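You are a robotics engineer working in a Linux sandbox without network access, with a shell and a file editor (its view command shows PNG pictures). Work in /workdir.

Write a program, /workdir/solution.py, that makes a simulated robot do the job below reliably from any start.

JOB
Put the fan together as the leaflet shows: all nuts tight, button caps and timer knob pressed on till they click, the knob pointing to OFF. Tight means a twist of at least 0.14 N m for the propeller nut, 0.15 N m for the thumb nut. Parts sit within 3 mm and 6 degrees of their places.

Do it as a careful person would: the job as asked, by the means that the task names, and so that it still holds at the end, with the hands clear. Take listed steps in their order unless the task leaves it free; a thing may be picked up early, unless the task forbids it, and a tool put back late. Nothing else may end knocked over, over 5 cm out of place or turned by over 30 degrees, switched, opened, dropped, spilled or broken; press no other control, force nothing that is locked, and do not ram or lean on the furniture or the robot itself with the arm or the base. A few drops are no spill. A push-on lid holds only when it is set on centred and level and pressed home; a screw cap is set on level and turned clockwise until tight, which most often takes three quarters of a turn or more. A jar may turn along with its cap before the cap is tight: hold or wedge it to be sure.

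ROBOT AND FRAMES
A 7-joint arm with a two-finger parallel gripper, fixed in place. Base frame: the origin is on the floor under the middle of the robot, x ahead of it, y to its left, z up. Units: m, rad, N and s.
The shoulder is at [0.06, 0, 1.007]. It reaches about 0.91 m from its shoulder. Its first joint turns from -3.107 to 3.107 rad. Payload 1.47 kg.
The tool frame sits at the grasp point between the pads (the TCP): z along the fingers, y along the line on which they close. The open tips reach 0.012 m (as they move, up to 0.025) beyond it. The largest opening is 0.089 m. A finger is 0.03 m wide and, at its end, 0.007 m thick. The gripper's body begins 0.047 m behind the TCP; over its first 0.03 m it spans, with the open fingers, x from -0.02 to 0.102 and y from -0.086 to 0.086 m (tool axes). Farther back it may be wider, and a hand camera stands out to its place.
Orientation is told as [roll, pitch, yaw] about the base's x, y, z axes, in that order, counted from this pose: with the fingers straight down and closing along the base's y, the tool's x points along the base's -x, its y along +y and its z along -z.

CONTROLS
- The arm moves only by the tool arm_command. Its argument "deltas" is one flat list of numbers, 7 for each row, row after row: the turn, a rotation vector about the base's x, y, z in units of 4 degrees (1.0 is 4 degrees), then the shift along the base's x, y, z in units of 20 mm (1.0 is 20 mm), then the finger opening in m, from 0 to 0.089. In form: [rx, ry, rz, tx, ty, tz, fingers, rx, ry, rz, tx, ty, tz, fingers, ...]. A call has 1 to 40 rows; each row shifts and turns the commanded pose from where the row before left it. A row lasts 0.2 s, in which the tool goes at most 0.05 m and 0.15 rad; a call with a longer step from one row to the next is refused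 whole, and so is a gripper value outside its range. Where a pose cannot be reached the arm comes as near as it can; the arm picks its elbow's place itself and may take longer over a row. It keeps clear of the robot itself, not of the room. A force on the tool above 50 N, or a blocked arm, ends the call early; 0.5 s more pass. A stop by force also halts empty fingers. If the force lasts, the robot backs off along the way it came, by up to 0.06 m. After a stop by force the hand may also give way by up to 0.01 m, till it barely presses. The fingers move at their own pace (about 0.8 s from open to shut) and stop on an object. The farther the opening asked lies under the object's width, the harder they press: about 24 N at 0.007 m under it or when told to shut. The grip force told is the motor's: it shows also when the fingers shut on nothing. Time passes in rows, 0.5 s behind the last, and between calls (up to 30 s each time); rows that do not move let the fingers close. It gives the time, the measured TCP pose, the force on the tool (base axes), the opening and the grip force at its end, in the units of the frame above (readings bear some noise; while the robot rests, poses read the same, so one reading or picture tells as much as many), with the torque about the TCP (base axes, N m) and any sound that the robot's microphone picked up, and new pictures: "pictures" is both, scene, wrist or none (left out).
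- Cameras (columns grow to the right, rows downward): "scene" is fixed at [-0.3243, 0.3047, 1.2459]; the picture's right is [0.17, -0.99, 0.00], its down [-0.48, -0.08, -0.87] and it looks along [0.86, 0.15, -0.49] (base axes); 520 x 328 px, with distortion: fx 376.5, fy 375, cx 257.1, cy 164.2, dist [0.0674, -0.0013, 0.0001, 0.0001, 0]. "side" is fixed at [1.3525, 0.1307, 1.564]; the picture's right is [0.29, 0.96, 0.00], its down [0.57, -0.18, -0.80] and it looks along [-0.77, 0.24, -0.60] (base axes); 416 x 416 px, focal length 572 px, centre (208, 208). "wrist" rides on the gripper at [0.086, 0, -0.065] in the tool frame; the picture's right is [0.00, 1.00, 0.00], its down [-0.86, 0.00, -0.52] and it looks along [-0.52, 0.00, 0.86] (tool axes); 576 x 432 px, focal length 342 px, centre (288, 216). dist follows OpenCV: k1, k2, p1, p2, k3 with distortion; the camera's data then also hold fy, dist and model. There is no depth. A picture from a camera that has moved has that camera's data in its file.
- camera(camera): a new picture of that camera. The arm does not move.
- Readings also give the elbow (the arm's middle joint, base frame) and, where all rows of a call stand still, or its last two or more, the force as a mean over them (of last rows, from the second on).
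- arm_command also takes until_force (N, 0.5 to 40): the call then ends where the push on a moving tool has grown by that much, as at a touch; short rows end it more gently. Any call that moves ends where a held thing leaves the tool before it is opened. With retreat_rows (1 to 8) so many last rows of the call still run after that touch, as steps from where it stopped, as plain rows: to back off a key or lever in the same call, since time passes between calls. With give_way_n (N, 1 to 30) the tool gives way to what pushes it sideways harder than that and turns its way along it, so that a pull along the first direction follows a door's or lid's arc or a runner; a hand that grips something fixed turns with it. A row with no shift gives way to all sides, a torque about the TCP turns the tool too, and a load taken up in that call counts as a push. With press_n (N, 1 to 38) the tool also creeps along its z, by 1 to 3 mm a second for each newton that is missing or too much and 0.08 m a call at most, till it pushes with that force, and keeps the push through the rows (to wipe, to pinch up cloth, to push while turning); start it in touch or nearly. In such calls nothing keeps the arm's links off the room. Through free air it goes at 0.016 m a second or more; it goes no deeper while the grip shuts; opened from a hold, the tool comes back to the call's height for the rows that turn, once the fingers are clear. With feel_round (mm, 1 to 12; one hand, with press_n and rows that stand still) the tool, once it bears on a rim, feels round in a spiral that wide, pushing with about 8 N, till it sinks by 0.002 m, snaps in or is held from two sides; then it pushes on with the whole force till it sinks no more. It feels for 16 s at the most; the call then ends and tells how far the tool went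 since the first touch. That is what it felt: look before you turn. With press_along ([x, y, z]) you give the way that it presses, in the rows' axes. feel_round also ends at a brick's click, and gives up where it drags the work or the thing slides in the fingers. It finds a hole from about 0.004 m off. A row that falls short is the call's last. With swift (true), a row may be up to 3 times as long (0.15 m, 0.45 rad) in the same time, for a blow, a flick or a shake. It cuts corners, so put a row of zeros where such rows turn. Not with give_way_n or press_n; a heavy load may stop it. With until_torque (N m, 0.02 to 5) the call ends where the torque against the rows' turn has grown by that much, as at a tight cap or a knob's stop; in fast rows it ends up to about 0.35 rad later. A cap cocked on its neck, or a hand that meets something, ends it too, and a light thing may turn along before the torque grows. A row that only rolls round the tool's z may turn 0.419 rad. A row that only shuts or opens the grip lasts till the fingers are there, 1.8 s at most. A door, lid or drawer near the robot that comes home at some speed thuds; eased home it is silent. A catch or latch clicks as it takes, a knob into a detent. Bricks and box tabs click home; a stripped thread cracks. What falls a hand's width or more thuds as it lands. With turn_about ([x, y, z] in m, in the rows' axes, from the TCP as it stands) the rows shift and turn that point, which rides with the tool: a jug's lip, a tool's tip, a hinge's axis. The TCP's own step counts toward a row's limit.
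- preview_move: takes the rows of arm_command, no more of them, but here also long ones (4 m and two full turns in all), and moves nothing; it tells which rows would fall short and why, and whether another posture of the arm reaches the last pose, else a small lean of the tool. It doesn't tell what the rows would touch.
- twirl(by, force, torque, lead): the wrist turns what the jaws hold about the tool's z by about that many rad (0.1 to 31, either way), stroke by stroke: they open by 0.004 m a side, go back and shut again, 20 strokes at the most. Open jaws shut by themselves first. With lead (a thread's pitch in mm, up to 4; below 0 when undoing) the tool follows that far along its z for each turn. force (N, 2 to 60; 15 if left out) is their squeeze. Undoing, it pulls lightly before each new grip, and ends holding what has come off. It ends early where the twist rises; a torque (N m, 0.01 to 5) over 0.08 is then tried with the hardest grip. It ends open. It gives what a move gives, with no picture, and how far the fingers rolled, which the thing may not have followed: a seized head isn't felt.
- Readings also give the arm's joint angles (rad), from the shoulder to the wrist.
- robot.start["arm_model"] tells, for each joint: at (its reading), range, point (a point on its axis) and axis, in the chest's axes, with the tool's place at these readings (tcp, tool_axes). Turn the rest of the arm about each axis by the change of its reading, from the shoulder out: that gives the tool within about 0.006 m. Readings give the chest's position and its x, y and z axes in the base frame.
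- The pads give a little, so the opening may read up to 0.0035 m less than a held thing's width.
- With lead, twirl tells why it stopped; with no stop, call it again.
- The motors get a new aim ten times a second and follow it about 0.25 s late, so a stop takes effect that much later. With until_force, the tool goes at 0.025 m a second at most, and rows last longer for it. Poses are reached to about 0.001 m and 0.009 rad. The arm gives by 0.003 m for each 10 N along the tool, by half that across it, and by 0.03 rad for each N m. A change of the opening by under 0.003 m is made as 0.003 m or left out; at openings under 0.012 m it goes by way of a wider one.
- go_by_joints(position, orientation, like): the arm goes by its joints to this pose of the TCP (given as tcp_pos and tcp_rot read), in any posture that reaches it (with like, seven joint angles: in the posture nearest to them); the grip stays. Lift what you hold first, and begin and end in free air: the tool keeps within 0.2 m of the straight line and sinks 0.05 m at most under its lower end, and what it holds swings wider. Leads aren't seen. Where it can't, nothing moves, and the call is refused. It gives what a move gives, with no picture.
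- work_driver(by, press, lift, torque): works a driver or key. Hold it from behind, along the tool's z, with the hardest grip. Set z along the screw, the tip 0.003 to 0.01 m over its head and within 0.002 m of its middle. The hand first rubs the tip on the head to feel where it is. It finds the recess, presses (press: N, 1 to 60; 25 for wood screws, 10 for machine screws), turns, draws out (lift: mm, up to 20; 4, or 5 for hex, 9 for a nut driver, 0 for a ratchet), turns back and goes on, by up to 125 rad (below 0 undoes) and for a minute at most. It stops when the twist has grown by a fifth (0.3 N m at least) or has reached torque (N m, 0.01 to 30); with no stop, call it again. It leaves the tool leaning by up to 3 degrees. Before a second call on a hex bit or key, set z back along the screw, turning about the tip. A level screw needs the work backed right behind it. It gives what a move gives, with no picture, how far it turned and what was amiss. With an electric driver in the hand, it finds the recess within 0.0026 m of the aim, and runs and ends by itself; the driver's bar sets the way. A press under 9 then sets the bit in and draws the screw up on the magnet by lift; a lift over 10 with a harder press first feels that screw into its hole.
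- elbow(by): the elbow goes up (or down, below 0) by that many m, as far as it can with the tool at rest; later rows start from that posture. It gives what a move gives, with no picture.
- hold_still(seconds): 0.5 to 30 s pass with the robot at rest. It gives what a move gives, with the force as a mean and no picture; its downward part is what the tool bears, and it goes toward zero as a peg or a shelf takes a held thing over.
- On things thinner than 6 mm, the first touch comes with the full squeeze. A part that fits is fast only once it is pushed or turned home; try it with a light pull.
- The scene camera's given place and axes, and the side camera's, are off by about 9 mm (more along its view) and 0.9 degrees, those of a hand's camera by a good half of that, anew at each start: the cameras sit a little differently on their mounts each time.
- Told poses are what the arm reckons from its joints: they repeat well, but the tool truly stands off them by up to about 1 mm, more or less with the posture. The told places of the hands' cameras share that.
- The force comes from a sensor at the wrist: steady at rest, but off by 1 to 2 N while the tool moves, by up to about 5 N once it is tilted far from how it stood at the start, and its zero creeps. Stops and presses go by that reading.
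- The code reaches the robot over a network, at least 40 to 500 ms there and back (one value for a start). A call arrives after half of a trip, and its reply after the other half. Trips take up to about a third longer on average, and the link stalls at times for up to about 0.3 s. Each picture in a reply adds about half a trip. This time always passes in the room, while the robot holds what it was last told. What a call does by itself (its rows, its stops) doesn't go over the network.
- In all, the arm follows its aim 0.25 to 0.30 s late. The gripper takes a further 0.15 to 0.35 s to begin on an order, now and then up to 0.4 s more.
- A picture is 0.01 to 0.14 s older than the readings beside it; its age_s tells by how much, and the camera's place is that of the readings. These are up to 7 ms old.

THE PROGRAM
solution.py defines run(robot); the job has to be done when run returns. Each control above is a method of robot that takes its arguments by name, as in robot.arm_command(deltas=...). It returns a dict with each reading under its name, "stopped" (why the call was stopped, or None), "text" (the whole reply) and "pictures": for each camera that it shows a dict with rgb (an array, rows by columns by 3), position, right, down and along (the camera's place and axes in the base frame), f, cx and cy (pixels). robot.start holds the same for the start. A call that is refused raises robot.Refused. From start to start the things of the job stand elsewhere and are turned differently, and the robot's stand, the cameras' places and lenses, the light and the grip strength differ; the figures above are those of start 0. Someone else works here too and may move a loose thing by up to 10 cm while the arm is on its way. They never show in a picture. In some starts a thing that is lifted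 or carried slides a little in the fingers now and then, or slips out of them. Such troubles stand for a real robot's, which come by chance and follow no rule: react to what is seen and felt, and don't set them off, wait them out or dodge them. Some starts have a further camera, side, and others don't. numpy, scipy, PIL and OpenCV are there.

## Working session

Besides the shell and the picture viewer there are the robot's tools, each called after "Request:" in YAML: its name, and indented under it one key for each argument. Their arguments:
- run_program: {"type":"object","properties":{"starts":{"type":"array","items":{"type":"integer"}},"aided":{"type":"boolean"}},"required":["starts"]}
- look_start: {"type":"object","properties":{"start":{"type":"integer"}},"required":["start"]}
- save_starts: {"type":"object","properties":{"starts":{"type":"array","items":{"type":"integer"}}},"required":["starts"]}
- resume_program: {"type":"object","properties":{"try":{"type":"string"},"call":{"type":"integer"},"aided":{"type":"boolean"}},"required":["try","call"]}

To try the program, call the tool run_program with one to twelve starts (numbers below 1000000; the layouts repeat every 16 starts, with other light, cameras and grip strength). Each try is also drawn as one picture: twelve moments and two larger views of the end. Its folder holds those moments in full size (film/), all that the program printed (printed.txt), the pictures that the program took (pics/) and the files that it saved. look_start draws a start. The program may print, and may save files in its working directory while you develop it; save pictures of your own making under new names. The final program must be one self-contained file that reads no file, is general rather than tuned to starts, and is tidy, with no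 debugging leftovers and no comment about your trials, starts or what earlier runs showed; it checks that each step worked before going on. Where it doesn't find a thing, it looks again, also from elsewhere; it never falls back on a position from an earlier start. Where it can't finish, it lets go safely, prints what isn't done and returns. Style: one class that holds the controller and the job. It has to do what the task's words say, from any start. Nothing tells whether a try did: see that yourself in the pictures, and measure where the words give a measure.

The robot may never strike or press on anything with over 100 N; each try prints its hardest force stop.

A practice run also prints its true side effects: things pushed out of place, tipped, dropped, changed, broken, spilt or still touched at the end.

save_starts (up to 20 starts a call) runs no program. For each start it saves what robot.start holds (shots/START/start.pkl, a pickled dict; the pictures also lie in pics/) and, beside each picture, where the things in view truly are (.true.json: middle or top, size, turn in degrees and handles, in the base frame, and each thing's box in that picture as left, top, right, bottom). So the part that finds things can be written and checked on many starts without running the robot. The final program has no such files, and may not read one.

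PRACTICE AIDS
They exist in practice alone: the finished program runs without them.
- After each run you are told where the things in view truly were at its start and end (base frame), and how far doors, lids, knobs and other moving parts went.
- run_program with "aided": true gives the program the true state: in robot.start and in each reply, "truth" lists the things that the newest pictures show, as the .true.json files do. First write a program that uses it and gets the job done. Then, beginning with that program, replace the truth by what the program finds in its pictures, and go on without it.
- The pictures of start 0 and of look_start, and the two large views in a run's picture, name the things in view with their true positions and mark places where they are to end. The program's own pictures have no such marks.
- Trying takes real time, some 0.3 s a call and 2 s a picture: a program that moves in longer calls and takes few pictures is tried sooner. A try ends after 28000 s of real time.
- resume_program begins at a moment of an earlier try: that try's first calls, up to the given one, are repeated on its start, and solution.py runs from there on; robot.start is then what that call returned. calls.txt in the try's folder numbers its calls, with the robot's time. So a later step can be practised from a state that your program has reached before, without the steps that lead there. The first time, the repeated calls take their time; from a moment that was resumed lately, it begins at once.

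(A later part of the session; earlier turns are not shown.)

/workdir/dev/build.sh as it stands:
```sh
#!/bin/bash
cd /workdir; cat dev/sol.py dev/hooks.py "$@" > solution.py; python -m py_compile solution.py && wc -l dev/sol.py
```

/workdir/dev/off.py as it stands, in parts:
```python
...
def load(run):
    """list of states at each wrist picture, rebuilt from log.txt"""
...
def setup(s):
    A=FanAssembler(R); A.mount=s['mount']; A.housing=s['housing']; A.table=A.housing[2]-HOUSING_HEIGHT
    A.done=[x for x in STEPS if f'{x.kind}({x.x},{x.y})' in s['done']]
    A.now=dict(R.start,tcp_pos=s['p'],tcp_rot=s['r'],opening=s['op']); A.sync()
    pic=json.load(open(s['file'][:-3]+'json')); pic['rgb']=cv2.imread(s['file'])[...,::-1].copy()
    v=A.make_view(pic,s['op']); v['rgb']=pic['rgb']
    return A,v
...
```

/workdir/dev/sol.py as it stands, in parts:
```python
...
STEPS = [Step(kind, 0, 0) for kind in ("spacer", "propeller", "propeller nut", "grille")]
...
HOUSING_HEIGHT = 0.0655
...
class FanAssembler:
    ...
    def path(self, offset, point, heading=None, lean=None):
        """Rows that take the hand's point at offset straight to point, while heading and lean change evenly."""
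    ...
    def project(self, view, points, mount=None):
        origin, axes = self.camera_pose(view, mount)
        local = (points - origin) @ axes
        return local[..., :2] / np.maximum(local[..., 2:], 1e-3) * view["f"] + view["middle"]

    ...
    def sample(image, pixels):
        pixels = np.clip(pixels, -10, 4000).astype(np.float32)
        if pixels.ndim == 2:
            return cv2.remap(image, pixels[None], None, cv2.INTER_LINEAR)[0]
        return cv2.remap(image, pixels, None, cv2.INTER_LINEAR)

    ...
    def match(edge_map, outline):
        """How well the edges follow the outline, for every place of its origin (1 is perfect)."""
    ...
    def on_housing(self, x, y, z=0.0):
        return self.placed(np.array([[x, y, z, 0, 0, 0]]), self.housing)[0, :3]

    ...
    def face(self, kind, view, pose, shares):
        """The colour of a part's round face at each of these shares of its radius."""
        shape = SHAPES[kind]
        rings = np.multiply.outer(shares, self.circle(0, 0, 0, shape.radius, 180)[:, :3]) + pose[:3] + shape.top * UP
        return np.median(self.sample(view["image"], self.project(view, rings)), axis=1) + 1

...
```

Request:
run_program:
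  starts: [234,235,236,237,238,239,240,241,242,243,244,245]

```text
start 234: the program ran to its end; ended at 1076 s after 420 calls; force stops 0; side effects: none; picture: runs/056_start234/film.png
truly, at the start (base frame, m): shaft spacer middle [0.161, 0.452, 0.745], turned 89.0 degrees; orange propeller middle [0.637, 0.418, 0.75], turned 80.0 degrees; front grille middle [0.559, 0.605, 0.757], turned -1.0 degrees; propeller nut middle [0.427, 0.39, 0.748], turned -7.0 degrees; thumb nut middle [0.228, 0.421, 0.751], turned -170.0 degrees; thumb nut middle [0.207, 0.37, 0.751], turned 73.0 degrees; thumb nut middle [0.108, 0.551, 0.751], turned -146.0 degrees; thumb nut middle [0.091, 0.419, 0.751], turned -54.0 degrees; red button cap middle [0.275, 0.439, 0.747], turned -145.0 degrees; white button cap middle [0.358, 0.431, 0.747], turned -77.0 degrees; blue button cap middle [0.303, 0.335, 0.747], turned -99.0 degrees; timer knob middle [0.504, 0.475, 0.749], turned -70.0 degrees; burner collar middle [-0.115, 0.41, 0.753], turned 0.0 degrees; cork seal middle [-0.025, 0.41, 0.744], turned 0.0 degrees; filler cap middle [0.045, 0.41, 0.748], turned 0.0 degrees; chimney holder middle [-0.205, 0.415, 0.747], turned 0.0 degrees
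truly, at the end (base frame, m): shaft spacer middle [0.284, 0.568, 0.773], turned 80.0 degrees; orange propeller middle [0.282, 0.567, 0.788], turned 116.0 degrees; front grille middle [0.285, 0.568, 0.823], turned -1.0 degrees; propeller nut middle [0.284, 0.567, 0.806], turned -180.0 degrees; thumb nut middle [0.214, 0.639, 0.821], turned -73.0 degrees; thumb nut middle [0.354, 0.496, 0.821], turned 167.0 degrees; thumb nut middle [0.356, 0.638, 0.821], turned -86.0 degrees; thumb nut middle [0.212, 0.497, 0.821], turned 75.0 degrees; red button cap middle [0.4, 0.568, 0.816], turned -173.0 degrees; white button cap middle [0.4, 0.533, 0.816], turned 67.0 degrees; blue button cap middle [0.399, 0.498, 0.816], turned -110.0 degrees; timer knob middle [0.401, 0.618, 0.818], turned 0.0 degrees; fan housing middle [0.312, 0.567, 0.781], turned -1.0 degrees; leaflet middle [0.366, 0.795, 0.873], turned 0.0 degrees; glass chimney middle [0.095, 0.63, 0.802], turned 0.0 degrees; smoke cap middle [0.09, 0.49, 0.754], turned 0.0 degrees

start 235: the program ran to its end; ended at 1092 s after 403 calls; force stops 0; side effects: none; picture: runs/056_start235/film.png
truly, at the start (base frame, m): shaft spacer middle [0.193, 0.37, 0.745], turned -50.0 degrees; orange propeller middle [0.672, 0.401, 0.75], turned -86.0 degrees; front grille middle [0.63, 0.611, 0.757], turned 0.0 degrees; propeller nut middle [0.491, 0.386, 0.748], turned 84.0 degrees; thumb nut middle [0.428, 0.424, 0.751], turned 105.0 degrees; thumb nut middle [0.368, 0.402, 0.751], turned -115.0 degrees; thumb nut middle [0.138, 0.332, 0.751], turned 176.0 degrees; thumb nut middle [0.137, 0.558, 0.751], turned 63.0 degrees; red button cap middle [0.531, 0.492, 0.747], turned 150.0 degrees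; white button cap middle [0.495, 0.446, 0.747], turned -107.0 degrees; blue button cap middle [0.207, 0.433, 0.747], turned -43.0 degrees; timer knob middle [0.273, 0.438, 0.749], turned -95.0 degrees; fan housing middle [0.363, 0.565, 0.781], turned 0.0 degrees; smoke cap middle [0.14, 0.49, 0.754], turned 0.0 degrees; filler cap middle [0.095, 0.41, 0.748], turned 0.0 degrees
truly, at the end (base frame, m): shaft spacer middle [0.334, 0.561, 0.773], turned -49.0 degrees; orange propeller middle [0.335, 0.562, 0.788], turned -55.0 degrees; front grille middle [0.333, 0.561, 0.823], turned 0.0 degrees; propeller nut middle [0.333, 0.561, 0.806], turned -87.0 degrees; thumb nut middle [0.262, 0.49, 0.821], turned -148.0 degrees; thumb nut middle [0.405, 0.632, 0.821], turned -83.0 degrees; thumb nut middle [0.263, 0.632, 0.821], turned -85.0 degrees; thumb nut middle [0.404, 0.49, 0.821], turned 122.0 degrees; red button cap middle [0.449, 0.563, 0.816], turned -172.0 degrees; white button cap middle [0.449, 0.528, 0.816], turned -122.0 degrees; blue button cap middle [0.449, 0.493, 0.816], turned -108.0 degrees; timer knob middle [0.45, 0.613, 0.818], turned -1.0 degrees; fan housing middle [0.361, 0.561, 0.781], turned 0.0 degrees; leaflet middle [0.435, 0.794, 0.873], turned 0.0 degrees; glass chimney middle [0.145, 0.63, 0.802], turned 0.0 degrees; smoke cap middle [0.14, 0.49, 0.754], turned 0.0 degrees

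start 236: the program ran to its end; ended at 1104 s after 425 calls; force stops 0; side effects: none; picture: runs/056_start236/film.png
truly, at the start (base frame, m): shaft spacer middle [0.106, 0.475, 0.745], turned 165.0 degrees; orange propeller middle [0.57, 0.441, 0.75], turned -88.0 degrees; front grille middle [0.57, 0.619, 0.757], turned -1.0 degrees; propeller nut middle [0.415, 0.47, 0.748], turned -157.0 degrees; thumb nut middle [0.275, 0.427, 0.751], turned 163.0 degrees; thumb nut middle [0.179, 0.469, 0.751], turned 22.0 degrees; thumb nut middle [0.158, 0.39, 0.751], turned -96.0 degrees; thumb nut middle [0.232, 0.477, 0.751], turned 121.0 degrees; red button cap middle [0.292, 0.488, 0.747], turned -107.0 degrees; white button cap middle [0.2, 0.427, 0.747], turned 179.0 degrees; blue button cap middle [0.082, 0.591, 0.747], turned -59.0 degrees; timer knob middle [0.384, 0.418, 0.749], turned 95.0 degrees; fan housing middle [0.313, 0.615, 0.781], turned 0.0 degrees; filler cap middle [0.045, 0.46, 0.748], turned 0.0 degrees; smoke cap middle [0.09, 0.54, 0.754], turned 0.0 degrees; cork seal middle [-0.025, 0.46, 0.744], turned 0.0 degrees
truly, at the end (base frame, m): shaft spacer middle [0.285, 0.61, 0.773], turned 124.0 degrees; orange propeller middle [0.287, 0.61, 0.788], turned -59.0 degrees; front grille middle [0.285, 0.61, 0.823], turned 0.0 degrees; propeller nut middle [0.285, 0.61, 0.806], turned 24.0 degrees; thumb nut middle [0.214, 0.681, 0.821], turned -77.0 degrees; thumb nut middle [0.214, 0.539, 0.821], turned 110.0 degrees; thumb nut middle [0.356, 0.681, 0.821], turned -56.0 degrees; thumb nut middle [0.356, 0.539, 0.821], turned -145.0 degrees; red button cap middle [0.401, 0.612, 0.816], turned -94.0 degrees; white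 button cap middle [0.401, 0.577, 0.816], turned -168.0 degrees; blue button cap middle [0.401, 0.542, 0.816], turned -135.0 degrees; timer knob middle [0.401, 0.662, 0.818], turned 2.0 degrees; fan housing middle [0.312, 0.61, 0.781], turned 0.0 degrees; leaflet middle [0.385, 0.844, 0.873], turned 0.0 degrees; glass chimney middle [0.095, 0.68, 0.802], turned 0.0 degrees; smoke cap middle [0.09, 0.54, 0.754], turned 0.0 degrees

start 237: the program ran to its end; ended at 1093 s after 403 calls; force stops 0; side effects: none; picture: runs/056_start237/film.png
truly, at the start (base frame, m): shaft spacer middle [0.299, 0.493, 0.745], turned -118.0 degrees; orange propeller middle [0.535, 0.48, 0.75], turned -91.0 degrees; front grille middle [0.45, 0.663, 0.757], turned 0.0 degrees; propeller nut middle [0.04, 0.603, 0.748], turned 158.0 degrees; thumb nut middle [0.334, 0.443, 0.751], turned -177.0 degrees; thumb nut middle [0.224, 0.444, 0.751], turned 145.0 degrees; thumb nut middle [0.005, 0.433, 0.751], turned -38.0 degrees; thumb nut middle [0.153, 0.423, 0.751], turned -88.0 degrees; red button cap middle [0.075, 0.452, 0.747], turned -99.0 degrees; white button cap middle [0.067, 0.405, 0.747], turned -73.0 degrees; blue button cap middle [0.173, 0.482, 0.747], turned 81.0 degrees; timer knob middle [0.37, 0.392, 0.749], turned 89.0 degrees; cork seal middle [-0.125, 0.46, 0.744], turned 0.0 degrees; burner collar middle [-0.215, 0.46, 0.753], turned 0.0 degrees; filler cap middle [-0.055, 0.46, 0.748], turned 0.0 degrees; smoke cap middle [-0.01, 0.54, 0.754], turned 0.0 degrees
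truly, at the end (base frame, m): shaft spacer middle [0.186, 0.616, 0.773], turned -125.0 degrees; orange propeller middle [0.188, 0.616, 0.788], turned -62.0 degrees; front grille middle [0.185, 0.617, 0.823], turned 0.0 degrees; propeller nut middle [0.186, 0.616, 0.806], turned 59.0 degrees; thumb nut middle [0.115, 0.545, 0.821], turned -65.0 degrees; thumb nut middle [0.257, 0.687, 0.821], turned 177.0 degrees; thumb nut middle [0.115, 0.687, 0.821], turned 50.0 degrees; thumb nut middle [0.257, 0.545, 0.821], turned 10.0 degrees; red button cap middle [0.302, 0.618, 0.816], turned -117.0 degrees; white button cap middle [0.302, 0.583, 0.816], turned -87.0 degrees; blue button cap middle [0.302, 0.548, 0.816], turned 97.0 degrees; timer knob middle [0.302, 0.668, 0.818], turned 0.0 degrees; fan housing middle [0.213, 0.616, 0.781], turned 0.0 degrees; leaflet middle [0.285, 0.844, 0.873], turned 0.0 degrees; glass chimney middle [-0.005, 0.68, 0.802], turned 0.0 degrees; smoke cap middle [-0.01, 0.54, 0.754], turned 0.0 degrees

start 238: the program ran to its end; ended at 1040 s after 383 calls; force stops 0; side effects: none; picture: runs/056_start238/film.png
truly, at the start (base frame, m): shaft spacer middle [0.037, 0.296, 0.745], turned 15.0 degrees; orange propeller middle [0.653, 0.356, 0.75], turned 158.0 degrees; front grille middle [0.55, 0.563, 0.757], turned 0.0 degrees; propeller nut middle [0.11, 0.341, 0.748], turned -32.0 degrees; thumb nut middle [0.226, 0.382, 0.751], turned 115.0 degrees; thumb nut middle [0.133, 0.518, 0.751], turned 135.0 degrees; thumb nut middle [0.444, 0.328, 0.751], turned 53.0 degrees; thumb nut middle [0.499, 0.336, 0.751], turned -72.0 degrees; red button cap middle [0.15, 0.471, 0.747], turned 62.0 degrees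; white button cap middle [0.355, 0.303, 0.747], turned 111.0 degrees; blue button cap middle [0.446, 0.394, 0.747], turned 69.0 degrees; timer knob middle [0.374, 0.371, 0.749], turned 151.0 degrees; fan housing middle [0.313, 0.515, 0.781], turned 0.0 degrees
truly, at the end (base frame, m): shaft spacer middle [0.284, 0.517, 0.773], turned 7.0 degrees; orange propeller middle [0.284, 0.515, 0.788], turned -168.0 degrees; front grille middle [0.284, 0.517, 0.823], turned -1.0 degrees; propeller nut middle [0.284, 0.517, 0.806], turned 119.0 degrees; thumb nut middle [0.214, 0.589, 0.821], turned -131.0 degrees; thumb nut middle [0.212, 0.447, 0.821], turned -118.0 degrees; thumb nut middle [0.356, 0.587, 0.821], turned -176.0 degrees; thumb nut middle [0.354, 0.445, 0.821], turned 42.0 degrees; red button cap middle [0.4, 0.517, 0.816], turned 120.0 degrees; white button cap middle [0.4, 0.482, 0.816], turned 138.0 degrees; blue button cap middle [0.399, 0.447, 0.816], turned 23.0 degrees; timer knob middle [0.401, 0.567, 0.818], turned -1.0 degrees; fan housing middle [0.312, 0.516, 0.781], turned -1.0 degrees; leaflet middle [0.385, 0.744, 0.873], turned 0.0 degrees; glass chimney middle [0.095, 0.58, 0.802], turned 0.0 degrees; smoke cap middle [0.09, 0.44, 0.754], turned 0.0 degrees

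start 239: the program ran to its end; ended at 1267 s after 447 calls; force stops 0; side effects: none; picture: runs/056_start239/film.png
truly, at the start (base frame, m): shaft spacer middle [0.295, 0.426, 0.745], turned 27.0 degrees; orange propeller middle [0.628, 0.462, 0.75], turned -10.0 degrees; front grille middle [0.6, 0.663, 0.757], turned 0.0 degrees; propeller nut middle [0.345, 0.433, 0.748], turned 136.0 degrees; thumb nut middle [0.136, 0.41, 0.751], turned 161.0 degrees; thumb nut middle [0.439, 0.484, 0.751], turned 98.0 degrees; thumb nut middle [0.153, 0.462, 0.751], turned -155.0 degrees; thumb nut middle [0.291, 0.484, 0.751], turned 23.0 degrees; red button cap middle [0.207, 0.438, 0.747], turned 96.0 degrees; white button cap middle [0.246, 0.437, 0.747], turned -113.0 degrees; blue button cap middle [0.377, 0.483, 0.747], turned 97.0 degrees; timer knob middle [0.5, 0.431, 0.749], turned 32.0 degrees; filler cap middle [0.095, 0.46, 0.748], turned 0.0 degrees; smoke cap middle [0.14, 0.54, 0.754], turned 0.0 degrees; cork seal middle [0.025, 0.46, 0.744], turned 0.0 degrees; burner collar middle [-0.065, 0.46, 0.753], turned 0.0 degrees
truly, at the end (base frame, m): shaft spacer middle [0.335, 0.614, 0.773], turned 54.0 degrees; orange propeller middle [0.334, 0.617, 0.788], turned 17.0 degrees; front grille middle [0.335, 0.614, 0.823], turned 0.0 degrees; propeller nut middle [0.334, 0.614, 0.806], turned -50.0 degrees; thumb nut middle [0.405, 0.685, 0.821], turned 161.0 degrees; thumb nut middle [0.406, 0.543, 0.821], turned -176.0 degrees; thumb nut middle [0.264, 0.543, 0.821], turned -57.0 degrees; thumb nut middle [0.263, 0.685, 0.821], turned 47.0 degrees; red button cap middle [0.45, 0.616, 0.816], turned 93.0 degrees; white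 button cap middle [0.45, 0.581, 0.816], turned -70.0 degrees; blue button cap middle [0.451, 0.546, 0.816], turned -167.0 degrees; timer knob middle [0.45, 0.666, 0.818], turned -1.0 degrees; fan housing middle [0.362, 0.614, 0.781], turned 0.0 degrees; leaflet middle [0.449, 0.849, 0.873], turned 1.0 degrees; glass chimney middle [0.145, 0.68, 0.802], turned 0.0 degrees; smoke cap middle [0.14, 0.54, 0.754], turned 0.0 degrees

start 240: the program ran to its end; ended at 957 s after 408 calls; force stops 0; side effects: none; picture: runs/056_start240/film.png
truly, at the start (base frame, m): shaft spacer middle [0.297, 0.386, 0.745], turned 95.0 degrees; orange propeller middle [0.645, 0.419, 0.75], turned 39.0 degrees; front grille middle [0.55, 0.613, 0.757], turned 0.0 degrees; propeller nut middle [0.393, 0.44, 0.748], turned -11.0 degrees; thumb nut middle [0.141, 0.346, 0.751], turned -76.0 degrees; thumb nut middle [0.111, 0.423, 0.751], turned -170.0 degrees; thumb nut middle [0.336, 0.437, 0.751], turned 101.0 degrees; thumb nut middle [0.193, 0.384, 0.751], turned 174.0 degrees; red button cap middle [0.257, 0.37, 0.747], turned -173.0 degrees; white button cap middle [0.143, 0.483, 0.747], turned 65.0 degrees; blue button cap middle [0.469, 0.465, 0.747], turned 134.0 degrees; timer knob middle [0.438, 0.382, 0.749], turned 83.0 degrees; smoke cap middle [0.09, 0.49, 0.754], turned 0.0 degrees; glass chimney middle [0.095, 0.63, 0.802], turned 0.0 degrees; filler cap middle [0.045, 0.41, 0.748], turned 0.0 degrees; cork seal middle [-0.025, 0.41, 0.744], turned 0.0 degrees
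truly, at the end (base frame, m): shaft spacer middle [0.284, 0.559, 0.773], turned 77.0 degrees; orange propeller middle [0.283, 0.561, 0.788], turned 73.0 degrees; front grille middle [0.284, 0.559, 0.823], turned 1.0 degrees; propeller nut middle [0.284, 0.559, 0.806], turned 144.0 degrees; thumb nut middle [0.356, 0.489, 0.821], turned 0.0 degrees; thumb nut middle [0.355, 0.631, 0.821], turned -84.0 degrees; thumb nut middle [0.214, 0.488, 0.821], turned -167.0 degrees; thumb nut middle [0.213, 0.63, 0.821], turned -73.0 degrees; red button cap middle [0.4, 0.562, 0.816], turned -158.0 degrees; white button cap middle [0.401, 0.527, 0.816], turned -10.0 degrees; blue button cap middle [0.401, 0.492, 0.816], turned -156.0 degrees; timer knob middle [0.4, 0.612, 0.818], turned 1.0 degrees; fan housing middle [0.312, 0.56, 0.781], turned 0.0 degrees; leaflet middle [0.384, 0.795, 0.873], turned 0.0 degrees; glass chimney middle [0.095, 0.63, 0.802], turned 0.0 degrees; smoke cap middle [0.09, 0.49, 0.754], turned 0.0 degrees

start 241: the program ran to its end; ended at 1293 s after 464 calls; force stops 0; side effects: none; picture: runs/056_start241/film.png
truly, at the start (base frame, m): shaft spacer middle [0.262, 0.456, 0.745], turned -172.0 degrees; orange propeller middle [0.638, 0.484, 0.75], turned -105.0 degrees; front grille middle [0.554, 0.686, 0.757], turned 2.0 degrees; propeller nut middle [0.093, 0.481, 0.748], turned -150.0 degrees; thumb nut middle [0.509, 0.467, 0.751], turned -148.0 degrees; thumb nut middle [0.139, 0.65, 0.751], turned 141.0 degrees; thumb nut middle [0.355, 0.439, 0.751], turned 80.0 degrees; thumb nut middle [0.169, 0.508, 0.751], turned -109.0 degrees; red button cap middle [0.283, 0.537, 0.747], turned 9.0 degrees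; white button cap middle [0.468, 0.556, 0.747], turned 17.0 degrees; blue button cap middle [0.15, 0.583, 0.747], turned 166.0 degrees; timer knob middle [0.397, 0.514, 0.749], turned -111.0 degrees; filler cap middle [0.045, 0.51, 0.748], turned 0.0 degrees; cork seal middle [-0.025, 0.51, 0.744], turned 0.0 degrees; burner collar middle [-0.115, 0.51, 0.753], turned 0.0 degrees; smoke cap middle [0.09, 0.59, 0.754], turned 0.0 degrees
truly, at the end (base frame, m): shaft spacer middle [0.284, 0.668, 0.773], turned 146.0 degrees; orange propeller middle [0.286, 0.667, 0.788], turned -79.0 degrees; front grille middle [0.285, 0.668, 0.823], turned -1.0 degrees; propeller nut middle [0.285, 0.667, 0.806], turned 20.0 degrees; thumb nut middle [0.355, 0.596, 0.821], turned -24.0 degrees; thumb nut middle [0.356, 0.738, 0.821], turned 148.0 degrees; thumb nut middle [0.214, 0.739, 0.821], turned 125.0 degrees; thumb nut middle [0.213, 0.597, 0.821], turned -6.0 degrees; red button cap middle [0.401, 0.668, 0.816], turned 6.0 degrees; white button cap middle [0.4, 0.633, 0.816], turned -5.0 degrees; blue button cap middle [0.4, 0.598, 0.816], turned -152.0 degrees; timer knob middle [0.401, 0.718, 0.818], turned 1.0 degrees; fan housing middle [0.312, 0.667, 0.781], turned -1.0 degrees; leaflet middle [0.385, 0.894, 0.873], turned 0.0 degrees; glass chimney middle [0.095, 0.73, 0.802], turned 0.0 degrees; smoke cap middle [0.09, 0.59, 0.754], turned 0.0 degrees

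start 242: the program ran to its end; ended at 1060 s after 391 calls; force stops 0; side effects: none; picture: runs/056_start242/film.png
truly, at the start (base frame, m): shaft spacer middle [0.06, 0.371, 0.745], turned 87.0 degrees; orange propeller middle [0.542, 0.419, 0.75], turned 80.0 degrees; front grille middle [0.5, 0.613, 0.757], turned 0.0 degrees; propeller nut middle [0.054, 0.422, 0.748], turned 26.0 degrees; thumb nut middle [0.152, 0.342, 0.751], turned -89.0 degrees; thumb nut middle [0.107, 0.505, 0.751], turned 101.0 degrees; thumb nut middle [0.126, 0.424, 0.751], turned 158.0 degrees; thumb nut middle [0.228, 0.364, 0.751], turned -6.0 degrees; red button cap middle [0.418, 0.424, 0.747], turned 156.0 degrees; white button cap middle [0.433, 0.49, 0.747], turned 14.0 degrees; blue button cap middle [0.259, 0.425, 0.747], turned 22.0 degrees; timer knob middle [0.398, 0.374, 0.749], turned 71.0 degrees; smoke cap middle [0.04, 0.49, 0.754], turned 0.0 degrees; glass chimney middle [0.045, 0.63, 0.802], turned 0.0 degrees; filler cap middle [-0.005, 0.41, 0.748], turned 0.0 degrees; fan housing middle [0.263, 0.565, 0.781], turned 0.0 degrees
truly, at the end (base frame, m): shaft spacer middle [0.235, 0.562, 0.773], turned 69.0 degrees; orange propeller middle [0.232, 0.562, 0.788], turned 112.0 degrees; front grille middle [0.235, 0.562, 0.823], turned 0.0 degrees; propeller nut middle [0.235, 0.562, 0.806], turned 174.0 degrees; thumb nut middle [0.306, 0.491, 0.821], turned 15.0 degrees; thumb nut middle [0.306, 0.633, 0.821], turned 106.0 degrees; thumb nut middle [0.164, 0.491, 0.821], turned -104.0 degrees; thumb nut middle [0.164, 0.633, 0.821], turned 112.0 degrees; red button cap middle [0.351, 0.564, 0.816], turned 180.0 degrees;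 white button cap middle [0.351, 0.529, 0.816], turned 57.0 degrees; blue button cap middle [0.351, 0.494, 0.816], turned -14.0 degrees; timer knob middle [0.351, 0.614, 0.818], turned 0.0 degrees; fan housing middle [0.262, 0.562, 0.781], turned 0.0 degrees; leaflet middle [0.335, 0.794, 0.873], turned 0.0 degrees; glass chimney middle [0.045, 0.63, 0.802], turned 0.0 degrees; smoke cap middle [0.04, 0.49, 0.754], turned 0.0 degrees

start 243: the program ran to its end; ended at 1134 s after 636 calls; force stops 0; side effects: none; picture: runs/056_start243/film.png
truly, at the start (base frame, m): shaft spacer middle [0.355, 0.431, 0.745], turned -101.0 degrees; orange propeller middle [0.633, 0.423, 0.75], turned -28.0 degrees; front grille middle [0.55, 0.613, 0.757], turned 0.0 degrees; propeller nut middle [0.247, 0.431, 0.748], turned 151.0 degrees; thumb nut middle [0.405, 0.388, 0.751], turned 177.0 degrees; thumb nut middle [0.308, 0.436, 0.751], turned 79.0 degrees; thumb nut middle [0.177, 0.411, 0.751], turned -118.0 degrees; thumb nut middle [0.11, 0.428, 0.751], turned -155.0 degrees; red button cap middle [0.292, 0.378, 0.747], turned 9.0 degrees; white button cap middle [0.465, 0.345, 0.747], turned 119.0 degrees; blue button cap middle [0.252, 0.382, 0.747], turned 78.0 degrees; timer knob middle [0.496, 0.415, 0.749], turned 18.0 degrees; fan housing middle [0.313, 0.565, 0.781], turned 0.0 degrees
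truly, at the end (base frame, m): shaft spacer middle [0.285, 0.565, 0.773], turned -112.0 degrees; orange propeller middle [0.285, 0.567, 0.788], turned 2.0 degrees; front grille middle [0.55, 0.613, 0.757], turned 0.0 degrees; propeller nut middle [0.285, 0.565, 0.806], turned -42.0 degrees; thumb nut middle [0.405, 0.388, 0.751], turned 177.0 degrees; thumb nut middle [0.308, 0.436, 0.751], turned 79.0 degrees; thumb nut middle [0.177, 0.411, 0.751], turned -118.0 degrees; thumb nut middle [0.11, 0.428, 0.751], turned -155.0 degrees; red button cap middle [0.292, 0.378, 0.747], turned 9.0 degrees; white button cap middle [0.465, 0.345, 0.747], turned 119.0 degrees; blue button cap middle [0.252, 0.382, 0.747], turned 78.0 degrees; timer knob middle [0.496, 0.415, 0.749], turned 18.0 degrees; fan housing middle [0.312, 0.565, 0.781], turned 0.0 degrees; smoke cap middle [0.09, 0.49, 0.754], turned 0.0 degrees; glass chimney middle [0.095, 0.63, 0.802], turned 0.0 degrees; filler cap middle [0.045, 0.41, 0.748], turned 0.0 degrees
the grille was not found
the grille was not found
the grille could not be picked up
the grille was not found
the grille could not be picked up
the grille could not be picked up
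Not done: grille, thumb nut, thumb nut, thumb nut, thumb nut, blue cap, white cap, red cap, knob - the grille is not home

start 244: the program ran to its end; ended at 1225 s after 429 calls; force stops 0; side effects: none; picture: runs/056_start244/film.png
truly, at the start (base frame, m): shaft spacer middle [0.275, 0.415, 0.745], turned -131.0 degrees; orange propeller middle [0.573, 0.472, 0.75], turned 93.0 degrees; front grille middle [0.5, 0.663, 0.757], turned 0.0 degrees; propeller nut middle [0.353, 0.472, 0.748], turned 16.0 degrees; thumb nut middle [0.103, 0.602, 0.751], turned -130.0 degrees; thumb nut middle [0.048, 0.431, 0.751], turned -150.0 degrees; thumb nut middle [0.264, 0.47, 0.751], turned -19.0 degrees; thumb nut middle [0.123, 0.417, 0.751], turned 62.0 degrees; red button cap middle [0.2, 0.421, 0.747], turned 169.0 degrees; white button cap middle [0.406, 0.391, 0.747], turned -161.0 degrees; blue button cap middle [0.158, 0.475, 0.747], turned 10.0 degrees; timer knob middle [0.448, 0.465, 0.749], turned 139.0 degrees; filler cap middle [-0.005, 0.46, 0.748], turned 0.0 degrees; cork seal middle [-0.075, 0.46, 0.744], turned 0.0 degrees; smoke cap middle [0.04, 0.54, 0.754], turned 0.0 degrees; burner collar middle [-0.165, 0.46, 0.753], turned 0.0 degrees
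truly, at the end (base frame, m): shaft spacer middle [0.234, 0.614, 0.773], turned -121.0 degrees; orange propeller middle [0.232, 0.614, 0.788], turned 124.0 degrees; front grille middle [0.234, 0.613, 0.823], turned 0.0 degrees; propeller nut middle [0.234, 0.614, 0.806], turned -162.0 degrees; thumb nut middle [0.163, 0.543, 0.821], turned -114.0 degrees; thumb nut middle [0.305, 0.543, 0.821], turned -83.0 degrees; thumb nut middle [0.305, 0.685, 0.821], turned 2.0 degrees; thumb nut middle [0.163, 0.685, 0.821], turned 152.0 degrees; red button cap middle [0.35, 0.616, 0.816], turned 175.0 degrees; white button cap middle [0.35, 0.581, 0.816], turned -138.0 degrees; blue button cap middle [0.35, 0.546, 0.816], turned 49.0 degrees; timer knob middle [0.35, 0.666, 0.818], turned 1.0 degrees; fan housing middle [0.262, 0.614, 0.781], turned 0.0 degrees; leaflet middle [0.335, 0.844, 0.873], turned 0.0 degrees; glass chimney middle [0.045, 0.68, 0.802], turned 0.0 degrees; smoke cap middle [0.04, 0.54, 0.754], turned 0.0 degrees

start 245: the program ran to its end; ended at 1022 s after 386 calls; force stops 0; side effects: none; picture: runs/056_start245/film.png
truly, at the start (base frame, m): shaft spacer middle [0.456, 0.408, 0.745], turned -2.0 degrees; orange propeller middle [0.66, 0.403, 0.75], turned -80.0 degrees; front grille middle [0.615, 0.591, 0.757], turned 3.0 degrees; propeller nut middle [0.259, 0.371, 0.748], turned 14.0 degrees; thumb nut middle [0.151, 0.436, 0.751], turned 107.0 degrees; thumb nut middle [0.32, 0.36, 0.751], turned -86.0 degrees; thumb nut middle [0.52, 0.367, 0.751], turned -50.0 degrees; thumb nut middle [0.213, 0.372, 0.751], turned 172.0 degrees; red button cap middle [0.537, 0.423, 0.747], turned 114.0 degrees; white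 button cap middle [0.207, 0.51, 0.747], turned 84.0 degrees; blue button cap middle [0.279, 0.422, 0.747], turned 118.0 degrees; timer knob middle [0.363, 0.426, 0.749], turned 52.0 degrees; filler cap middle [0.095, 0.41, 0.748], turned 0.0 degrees; smoke cap middle [0.14, 0.49, 0.754], turned 0.0 degrees; cork seal middle [0.025, 0.41, 0.744], turned 0.0 degrees; glass chimney middle [0.145, 0.63, 0.802], turned 0.0 degrees
truly, at the end (base frame, m): shaft spacer middle [0.335, 0.564, 0.773], turned 17.0 degrees; orange propeller middle [0.337, 0.565, 0.788], turned -49.0 degrees; front grille middle [0.335, 0.565, 0.823], turned 0.0 degrees; propeller nut middle [0.335, 0.564, 0.806], turned -147.0 degrees; thumb nut middle [0.406, 0.493, 0.821], turned -174.0 degrees; thumb nut middle [0.406, 0.635, 0.821], turned -56.0 degrees; thumb nut middle [0.264, 0.493, 0.821], turned 105.0 degrees; thumb nut middle [0.264, 0.635, 0.821], turned -66.0 degrees; red button cap middle [0.451, 0.566, 0.816], turned 149.0 degrees; white button cap middle [0.451, 0.531, 0.816], turned -5.0 degrees; blue button cap middle [0.451, 0.496, 0.816], turned 70.0 degrees; timer knob middle [0.451, 0.616, 0.818], turned -1.0 degrees; fan housing middle [0.362, 0.564, 0.781], turned 0.0 degrees; leaflet middle [0.435, 0.794, 0.873], turned 0.0 degrees; glass chimney middle [0.145, 0.63, 0.802], turned 0.0 degrees; smoke cap middle [0.14, 0.49, 0.754], turned 0.0 degrees
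```

```bash
cd /workdir; cat dev/off.py; ls runs/056_start243; ls runs/056_start243/pics | grep png | head -60 | tr '\n' ' '; head -5 runs/056_start243/calls.txt; grep -n "" runs/056_start243/calls.txt | sed -n 118,150p | cut -c1-110
```

```text
import sys,glob,pickle,json,re,os; sys.path.insert(0,'dev')
from sol import *
import sol
np.set_printoptions(precision=4,suppress=True,linewidth=220)
class R: start=pickle.load(open('shots/0/start.pkl','rb'))
def load(run):
    """list of states at each wrist picture, rebuilt from log.txt"""
    run=glob.glob(f'runs/*{run}')[-1] if not run.startswith('runs') else run
    files=sorted(glob.glob(run+'/pics/*.png'),key=lambda f:int(os.path.basename(f).split('_')[0])); files=[f for f in files if '/000_' not in f]
    S={}; st=dict(mount=np.zeros(6),housing=None,done=[],load=None); k=0; L=open(run+'/log.txt').read().split('\n')
    for i,l in enumerate(L):
        m=re.match(r'  #(\d+) .* p (\[.*?\]) r (\[.*?\]) .* op (\S+)',l)
        if m: st.update(p=eval(m[2]),r=eval(m[3]),op=float(m[4]))
        m=re.match(r'<< (calibrate  None|track_housing  \w+) (\[.*?\]) mount (\[.*?\])?',l)
        if m:
            st['housing']=np.array(eval(m[2]))
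            if m[3]: st['mount']=np.array(eval(m[3]))
        if l.startswith('>> do_step'): st['step']=l.split("'")[1]
        if l.startswith('<< do_step'): st['done']=st['done']+[st['step']]
        if l.startswith('<< pick'): st['load']=eval(l[l.index('{'):])
        m=re.match(r'  #(\d+) picture',l)
        if m:
            if k<len(files): S[int(m[1])]=dict(st,file=files[k],next=L[i+1])
            k+=1
    return S
def setup(s):
    A=FanAssembler(R); A.mount=s['mount']; A.housing=s['housing']; A.table=A.housing[2]-HOUSING_HEIGHT
    A.done=[x for x in STEPS if f'{x.kind}({x.x},{x.y})' in s['done']]
    A.now=dict(R.start,tcp_pos=s['p'],tcp_rot=s['r'],opening=s['op']); A.sync()
    pic=json.load(open(s['file'][:-3]+'json')); pic['rgb']=cv2.imread(s['file'])[...,::-1].copy()
    v=A.make_view(pic,s['op']); v['rgb']=pic['rgb']
    return A,v
def crop(A,v,outline,size=130,scale=3,text='',colour=(0,255,255),gain=1):
    px=A.project(v,outline[:,:3]); m=(px.max(0)+px.min(0))/2
    im=v['rgb'][...,::-1].copy(); 
    if gain!=1: im=(255*(im/255.)**(1/gain)).astype(np.uint8)
    im[v['free']==0,0]//=2
    im=cv2.resize(cv2.getRectSubPix(im,(size,size),tuple(map(float,m))),None,fx=scale,fy=scale,interpolation=cv2.INTER_CUBIC)
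    for p in (px-m)*scale+size*scale/2-0.5: cv2.circle(im,tuple(np.round(p).astype(int)),1 if scale>2 else 0,colour,-1)
    cv2.putText(im,text,(3,14),0,0.45,(0,0,255),1); return im
def sheet(ims,cols):
    ims=[cv2.resize(i,ims[0].shape[1::-1]) for i in ims]; ims+=[ims[0]*0]*(-len(ims)%cols)
    cv2.imwrite('tmp/a.png',np.vstack([np.hstack(ims[i:i+cols]) for i in range(0,len(ims),cols)]))
calls.txt
film
film.png
pics
printed.txt
solution.py
000_scene.png 000_side.png 000_wrist.png 001_scene.png 003_wrist.png 006_wrist.png 008_wrist.png 012_wrist.png 014_wrist.png 018_wrist.png 022_wrist.png 024_wrist.png 027_wrist.png 029_wrist.png 032_wrist.png 034_wrist.png 039_wrist.png 042_wrist.png 045_wrist.png 051_wrist.png 063_wrist.png 066_wrist.png 069_wrist.png 075_wrist.png 083_wrist.png 086_wrist.png 089_wrist.png 093_wrist.png 096_wrist.png 098_wrist.png 102_wrist.png 109_wrist.png 122_wrist.png 125_wrist.png 155_wrist.png 158_wrist.png 160_wrist.png 163_wrist.png 165_wrist.png 168_wrist.png 170_wrist.png 172_wrist.png 174_wrist.png 176_wrist.png 180_wrist.png 185_wrist.png 187_wrist.png 190_wrist.png 192_wrist.png 194_wrist.png 196_wrist.png 199_wrist.png 202_wrist.png 204_wrist.png 206_wrist.png 208_wrist.png 210_wrist.png 212_wrist.png 216_wrist.png 218_wrist.png 1 0.2 s camera
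2 4.9 s arm_command
3 5.1 s camera
4 10.3 s arm_command
5 10.6 s camera
118:118 269.1 s arm_command
119:119 270.0 s arm_command
120:120 271.0 s arm_command
121:121 272.6 s arm_command
122:122 274.0 s arm_command
123:123 278.5 s arm_command
124:124 278.8 s camera
125:125 280.1 s arm_command
126:126 282.4 s arm_command
127:127 282.7 s camera
128:128 284.3 s arm_command
129:129 284.5 s camera
130:130 287.0 s arm_command
131:131 289.2 s arm_command
132:132 289.4 s camera
133:133 292.2 s arm_command
134:134 292.5 s camera
135:135 295.5 s arm_command
136:136 295.8 s camera
137:137 299.3 s arm_command
138:138 299.5 s camera
139:139 302.2 s arm_command
140:140 302.4 s camera
141:141 307.0 s arm_command
142:142 307.2 s camera
143:143 308.9 s arm_command
144:144 309.1 s camera
145:145 311.5 s arm_command
146:146 313.8 s arm_command
147:147 314.1 s camera
148:148 317.1 s arm_command
149:149 318.3 s arm_command
150:150 322.3 s go_by_joints
```

```bash
cd /workdir; python - <<'EOF'
import cv2,numpy as np
ims=[cv2.imread(f'runs/056_start243/pics/{n}_wrist.png') for n in ('022','158','160','163')]
cv2.imwrite('tmp/a.png',np.vstack([np.hstack(ims[:2]),np.hstack(ims[2:])]))
EOF
cat > tmp/only.py <<'EOF'
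del STEPS[:]
EOF
dev/build.sh tmp/only.py
```

```text
1247 dev/sol.py
```

View /workdir/tmp/a.png

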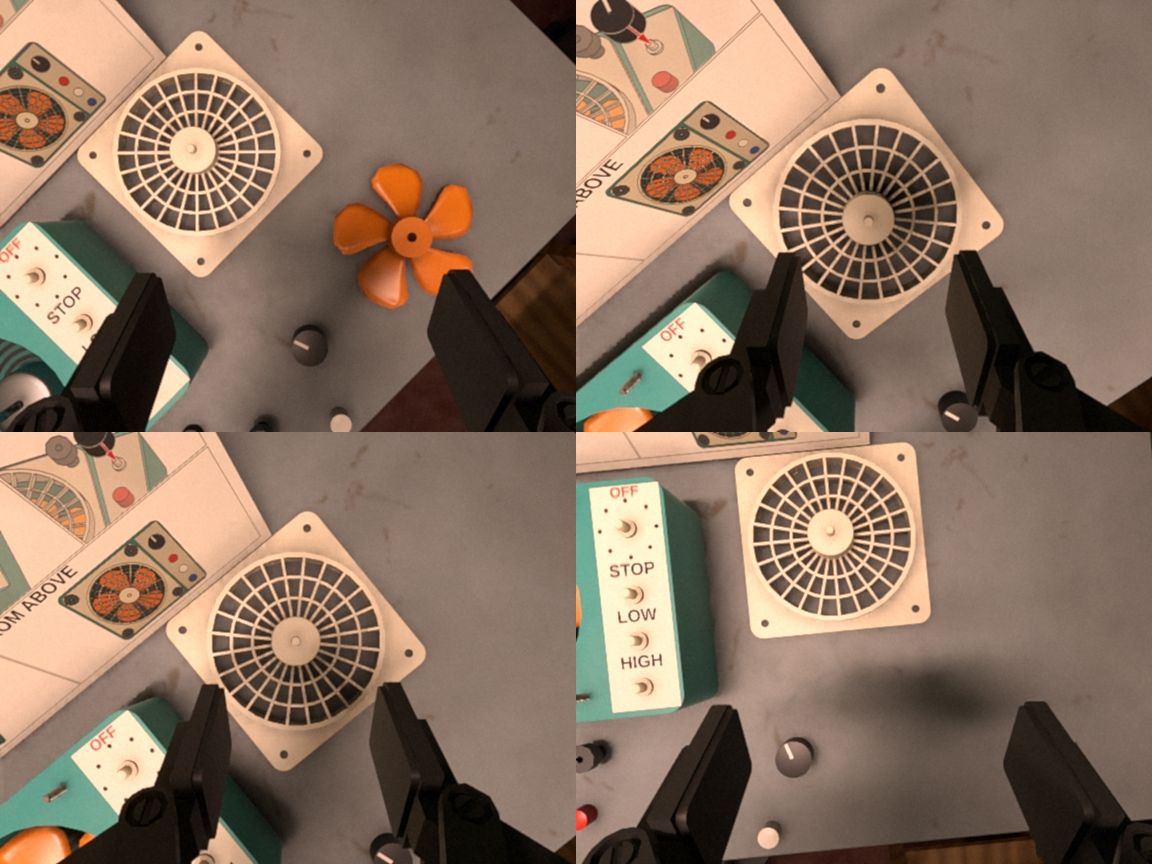

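```bash
cd /workdir; cp dev/sol.py solution.py; cat > dev/t17.py <<'EOF'
from off import *
def tint(c): r,g,b=c; return np.array([r-b,g-(r+b)/2])*3/(r+g+b)
rows=[]
for run in sorted(glob.glob('runs/0[35][0359]_start*')):
    if not os.path.exists(run+'/log.txt') or run[5:8] not in ('039','050','053','055'): continue
    S=load(run); T=[];P=[];parts={}
    for n,s in S.items():
        if s['housing'] is None or 'p' not in s: continue
        if 'step' not in s:
            A,v=setup(s)
            g=np.array([A.on_housing(x,y,-HOUSING_HEIGHT) for x in np.arange(-.1,.35,.01) for y in np.arange(-.25,-.11,.01)])
            px=A.project(v,g); ok=A.sample(v['free'],px)>0
            if ok.sum()>50: T.append(np.median(A.sample(v['image'],px)[ok],axis=0))
        m=re.match(r"<< (still_there|seen_close) (\[.*\]) True",s['next'])
        if m:
            A,v=setup(s); t=eval(m[2])[0]
            parts.setdefault(t['kind'],[]).extend(A.face(t['kind'],v,np.array(t['pose']),(0.6,0.82)))
    rows.append((run,np.array(T),parts))
pickle.dump(rows,open('tmp/tints.pkl','wb'))
for run,T,parts in sorted(rows,key=lambda r:tint(np.median(r[1],0))[0])[::3]:
    print(run[5:],np.median(T,0).round(),tint(np.median(T,0)).round(2),np.ptp([tint(t)[0] for t in T]).round(2),' '.join(f"{k[:5]}{k[-1]} {max(tint(c)[0] for c in parts[k]):.2f}" for k in ('grille','white cap','propeller nut','thumb nut','knob','propeller') if k in parts))
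for n in ('022','158','160'):
    im=cv2.imread(f'runs/056_start243/pics/{n}_wrist.png')[...,::-1].astype(float)
    print(n,np.median(im[20:120,380:450].reshape(-1,3),0),tint(np.median(im[20:120,380:450].reshape(-1,3),0)))
im=cv2.imread(f'runs/056_start243/pics/158_wrist.png')[...,::-1].astype(float); c=np.median(im[225:238,280:304].reshape(-1,3),0); print('hub',c,tint(c))
EOF
cd /workdir && PYTHONPATH=dev python dev/t17.py
```

```text
Traceback (most recent call last):
  File "/workdir/dev/t17.py", line 1, in <module>
    from off import *
  File "/workdir/dev/off.py", line 2, in <module>
    from sol import *
  File "/workdir/dev/sol.py", line 11, in <module>
    import cv2
ModuleNotFoundError: No module named 'cv2'
```

```bash
cd /workdir; python dev/t17.py
```

```text
053_start209 [113. 128. 136.] [-0.19  0.03] 0.07 grille 0.06 whitep -0.01 propet 0.06 thumbt -0.13 knobb -0.11 proper 1.23
055_start230 [102. 111. 116.] [-0.12  0.02] 0.1 grille 0.15 whitep 0.01 propet 0.10 thumbt -0.09 knobb -0.09 proper 1.30
055_start222 [122. 130. 135.] [-0.11  0.01] 0.07 grille 0.16 whitep 0.03 propet 0.13 thumbt -0.06 knobb -0.06 proper 1.13
053_start213 [106. 115. 116.] [-0.09  0.04] 0.22 grille 0.14 whitep 0.01 propet 0.10 thumbt -0.07 knobb -0.07 proper 1.11
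053_start210 [111. 121. 120.] [-0.08  0.05] 0.14 grille 0.15 whitep 0.04 propet 0.14 thumbt -0.03 knobb -0.02 proper 1.30
050_start208 [147. 155. 154.] [-0.04  0.03] 0.07 grille 0.23 whitep 0.10 propet 0.16 thumbt 0.04 knobb 0.12 proper 1.17
039_start98 [117. 119. 121.] [-0.03 -0.  ] 0.24 grille 0.20 whitep 0.04 propet 0.15 thumbt 0.03 knobb -0.02 proper 1.37
055_start229 [126. 131. 129.] [-0.02  0.02] 0.23 grille 0.22 whitep 0.08 propet 0.15 thumbt 0.01 knobb -0.01 proper 1.27
055_start227 [119. 119. 119.] [ 0. -0.] 0.12 grille 0.27 whitep 0.17 propet 0.20 thumbt 0.06 knobb 0.17 proper 1.29
053_start214 [122. 123. 121.] [0.01 0.01] 0.09 grille 0.23 whitep 0.15 propet 0.21 thumbt 0.08 knobb 0.09 proper 1.31
055_start224 [131. 132. 129.] [0.01 0.02] 0.08 grille 0.29 whitep 0.16 propet 0.24 thumbt 0.13 knobb 0.15 proper 1.30
055_start233 [110. 113. 106.] [0.03 0.04] 0.21 grille 0.25 whitep 0.14 propet 0.25 thumbt 0.07 knobb 0.15 proper 1.41
039_start101 [105. 102. 100.] [ 0.05 -0.  ] 0.18 grille 0.27 whitep 0.16 propet 0.23 thumbt 0.13 knobb 0.12 proper 1.35
055_start223 [116. 114. 107.] [0.08 0.02] 0.4 grille 0.26 whitep 0.19 propet 0.27 thumbt 0.16 knobb 0.26 proper 1.58
053_start216 [131. 130. 120.] [0.09 0.04] 0.19 grille 0.24 whitep 0.19 propet 0.26 thumbt 0.13 knobb 0.16 proper 1.39
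039_start103 [117. 114. 102.] [0.14 0.04] 0.3 grille 0.34 whitep 0.23 propet 0.33 thumbt 0.18 knobb 0.36 proper 1.55
022 [133. 113. 101.] [ 0.2767 -0.0346]
158 [139. 117. 105.] [ 0.2825 -0.0416]
160 [138. 117. 105.] [ 0.275  -0.0375]
hub [190. 149. 117.] [ 0.4803 -0.0296]
```

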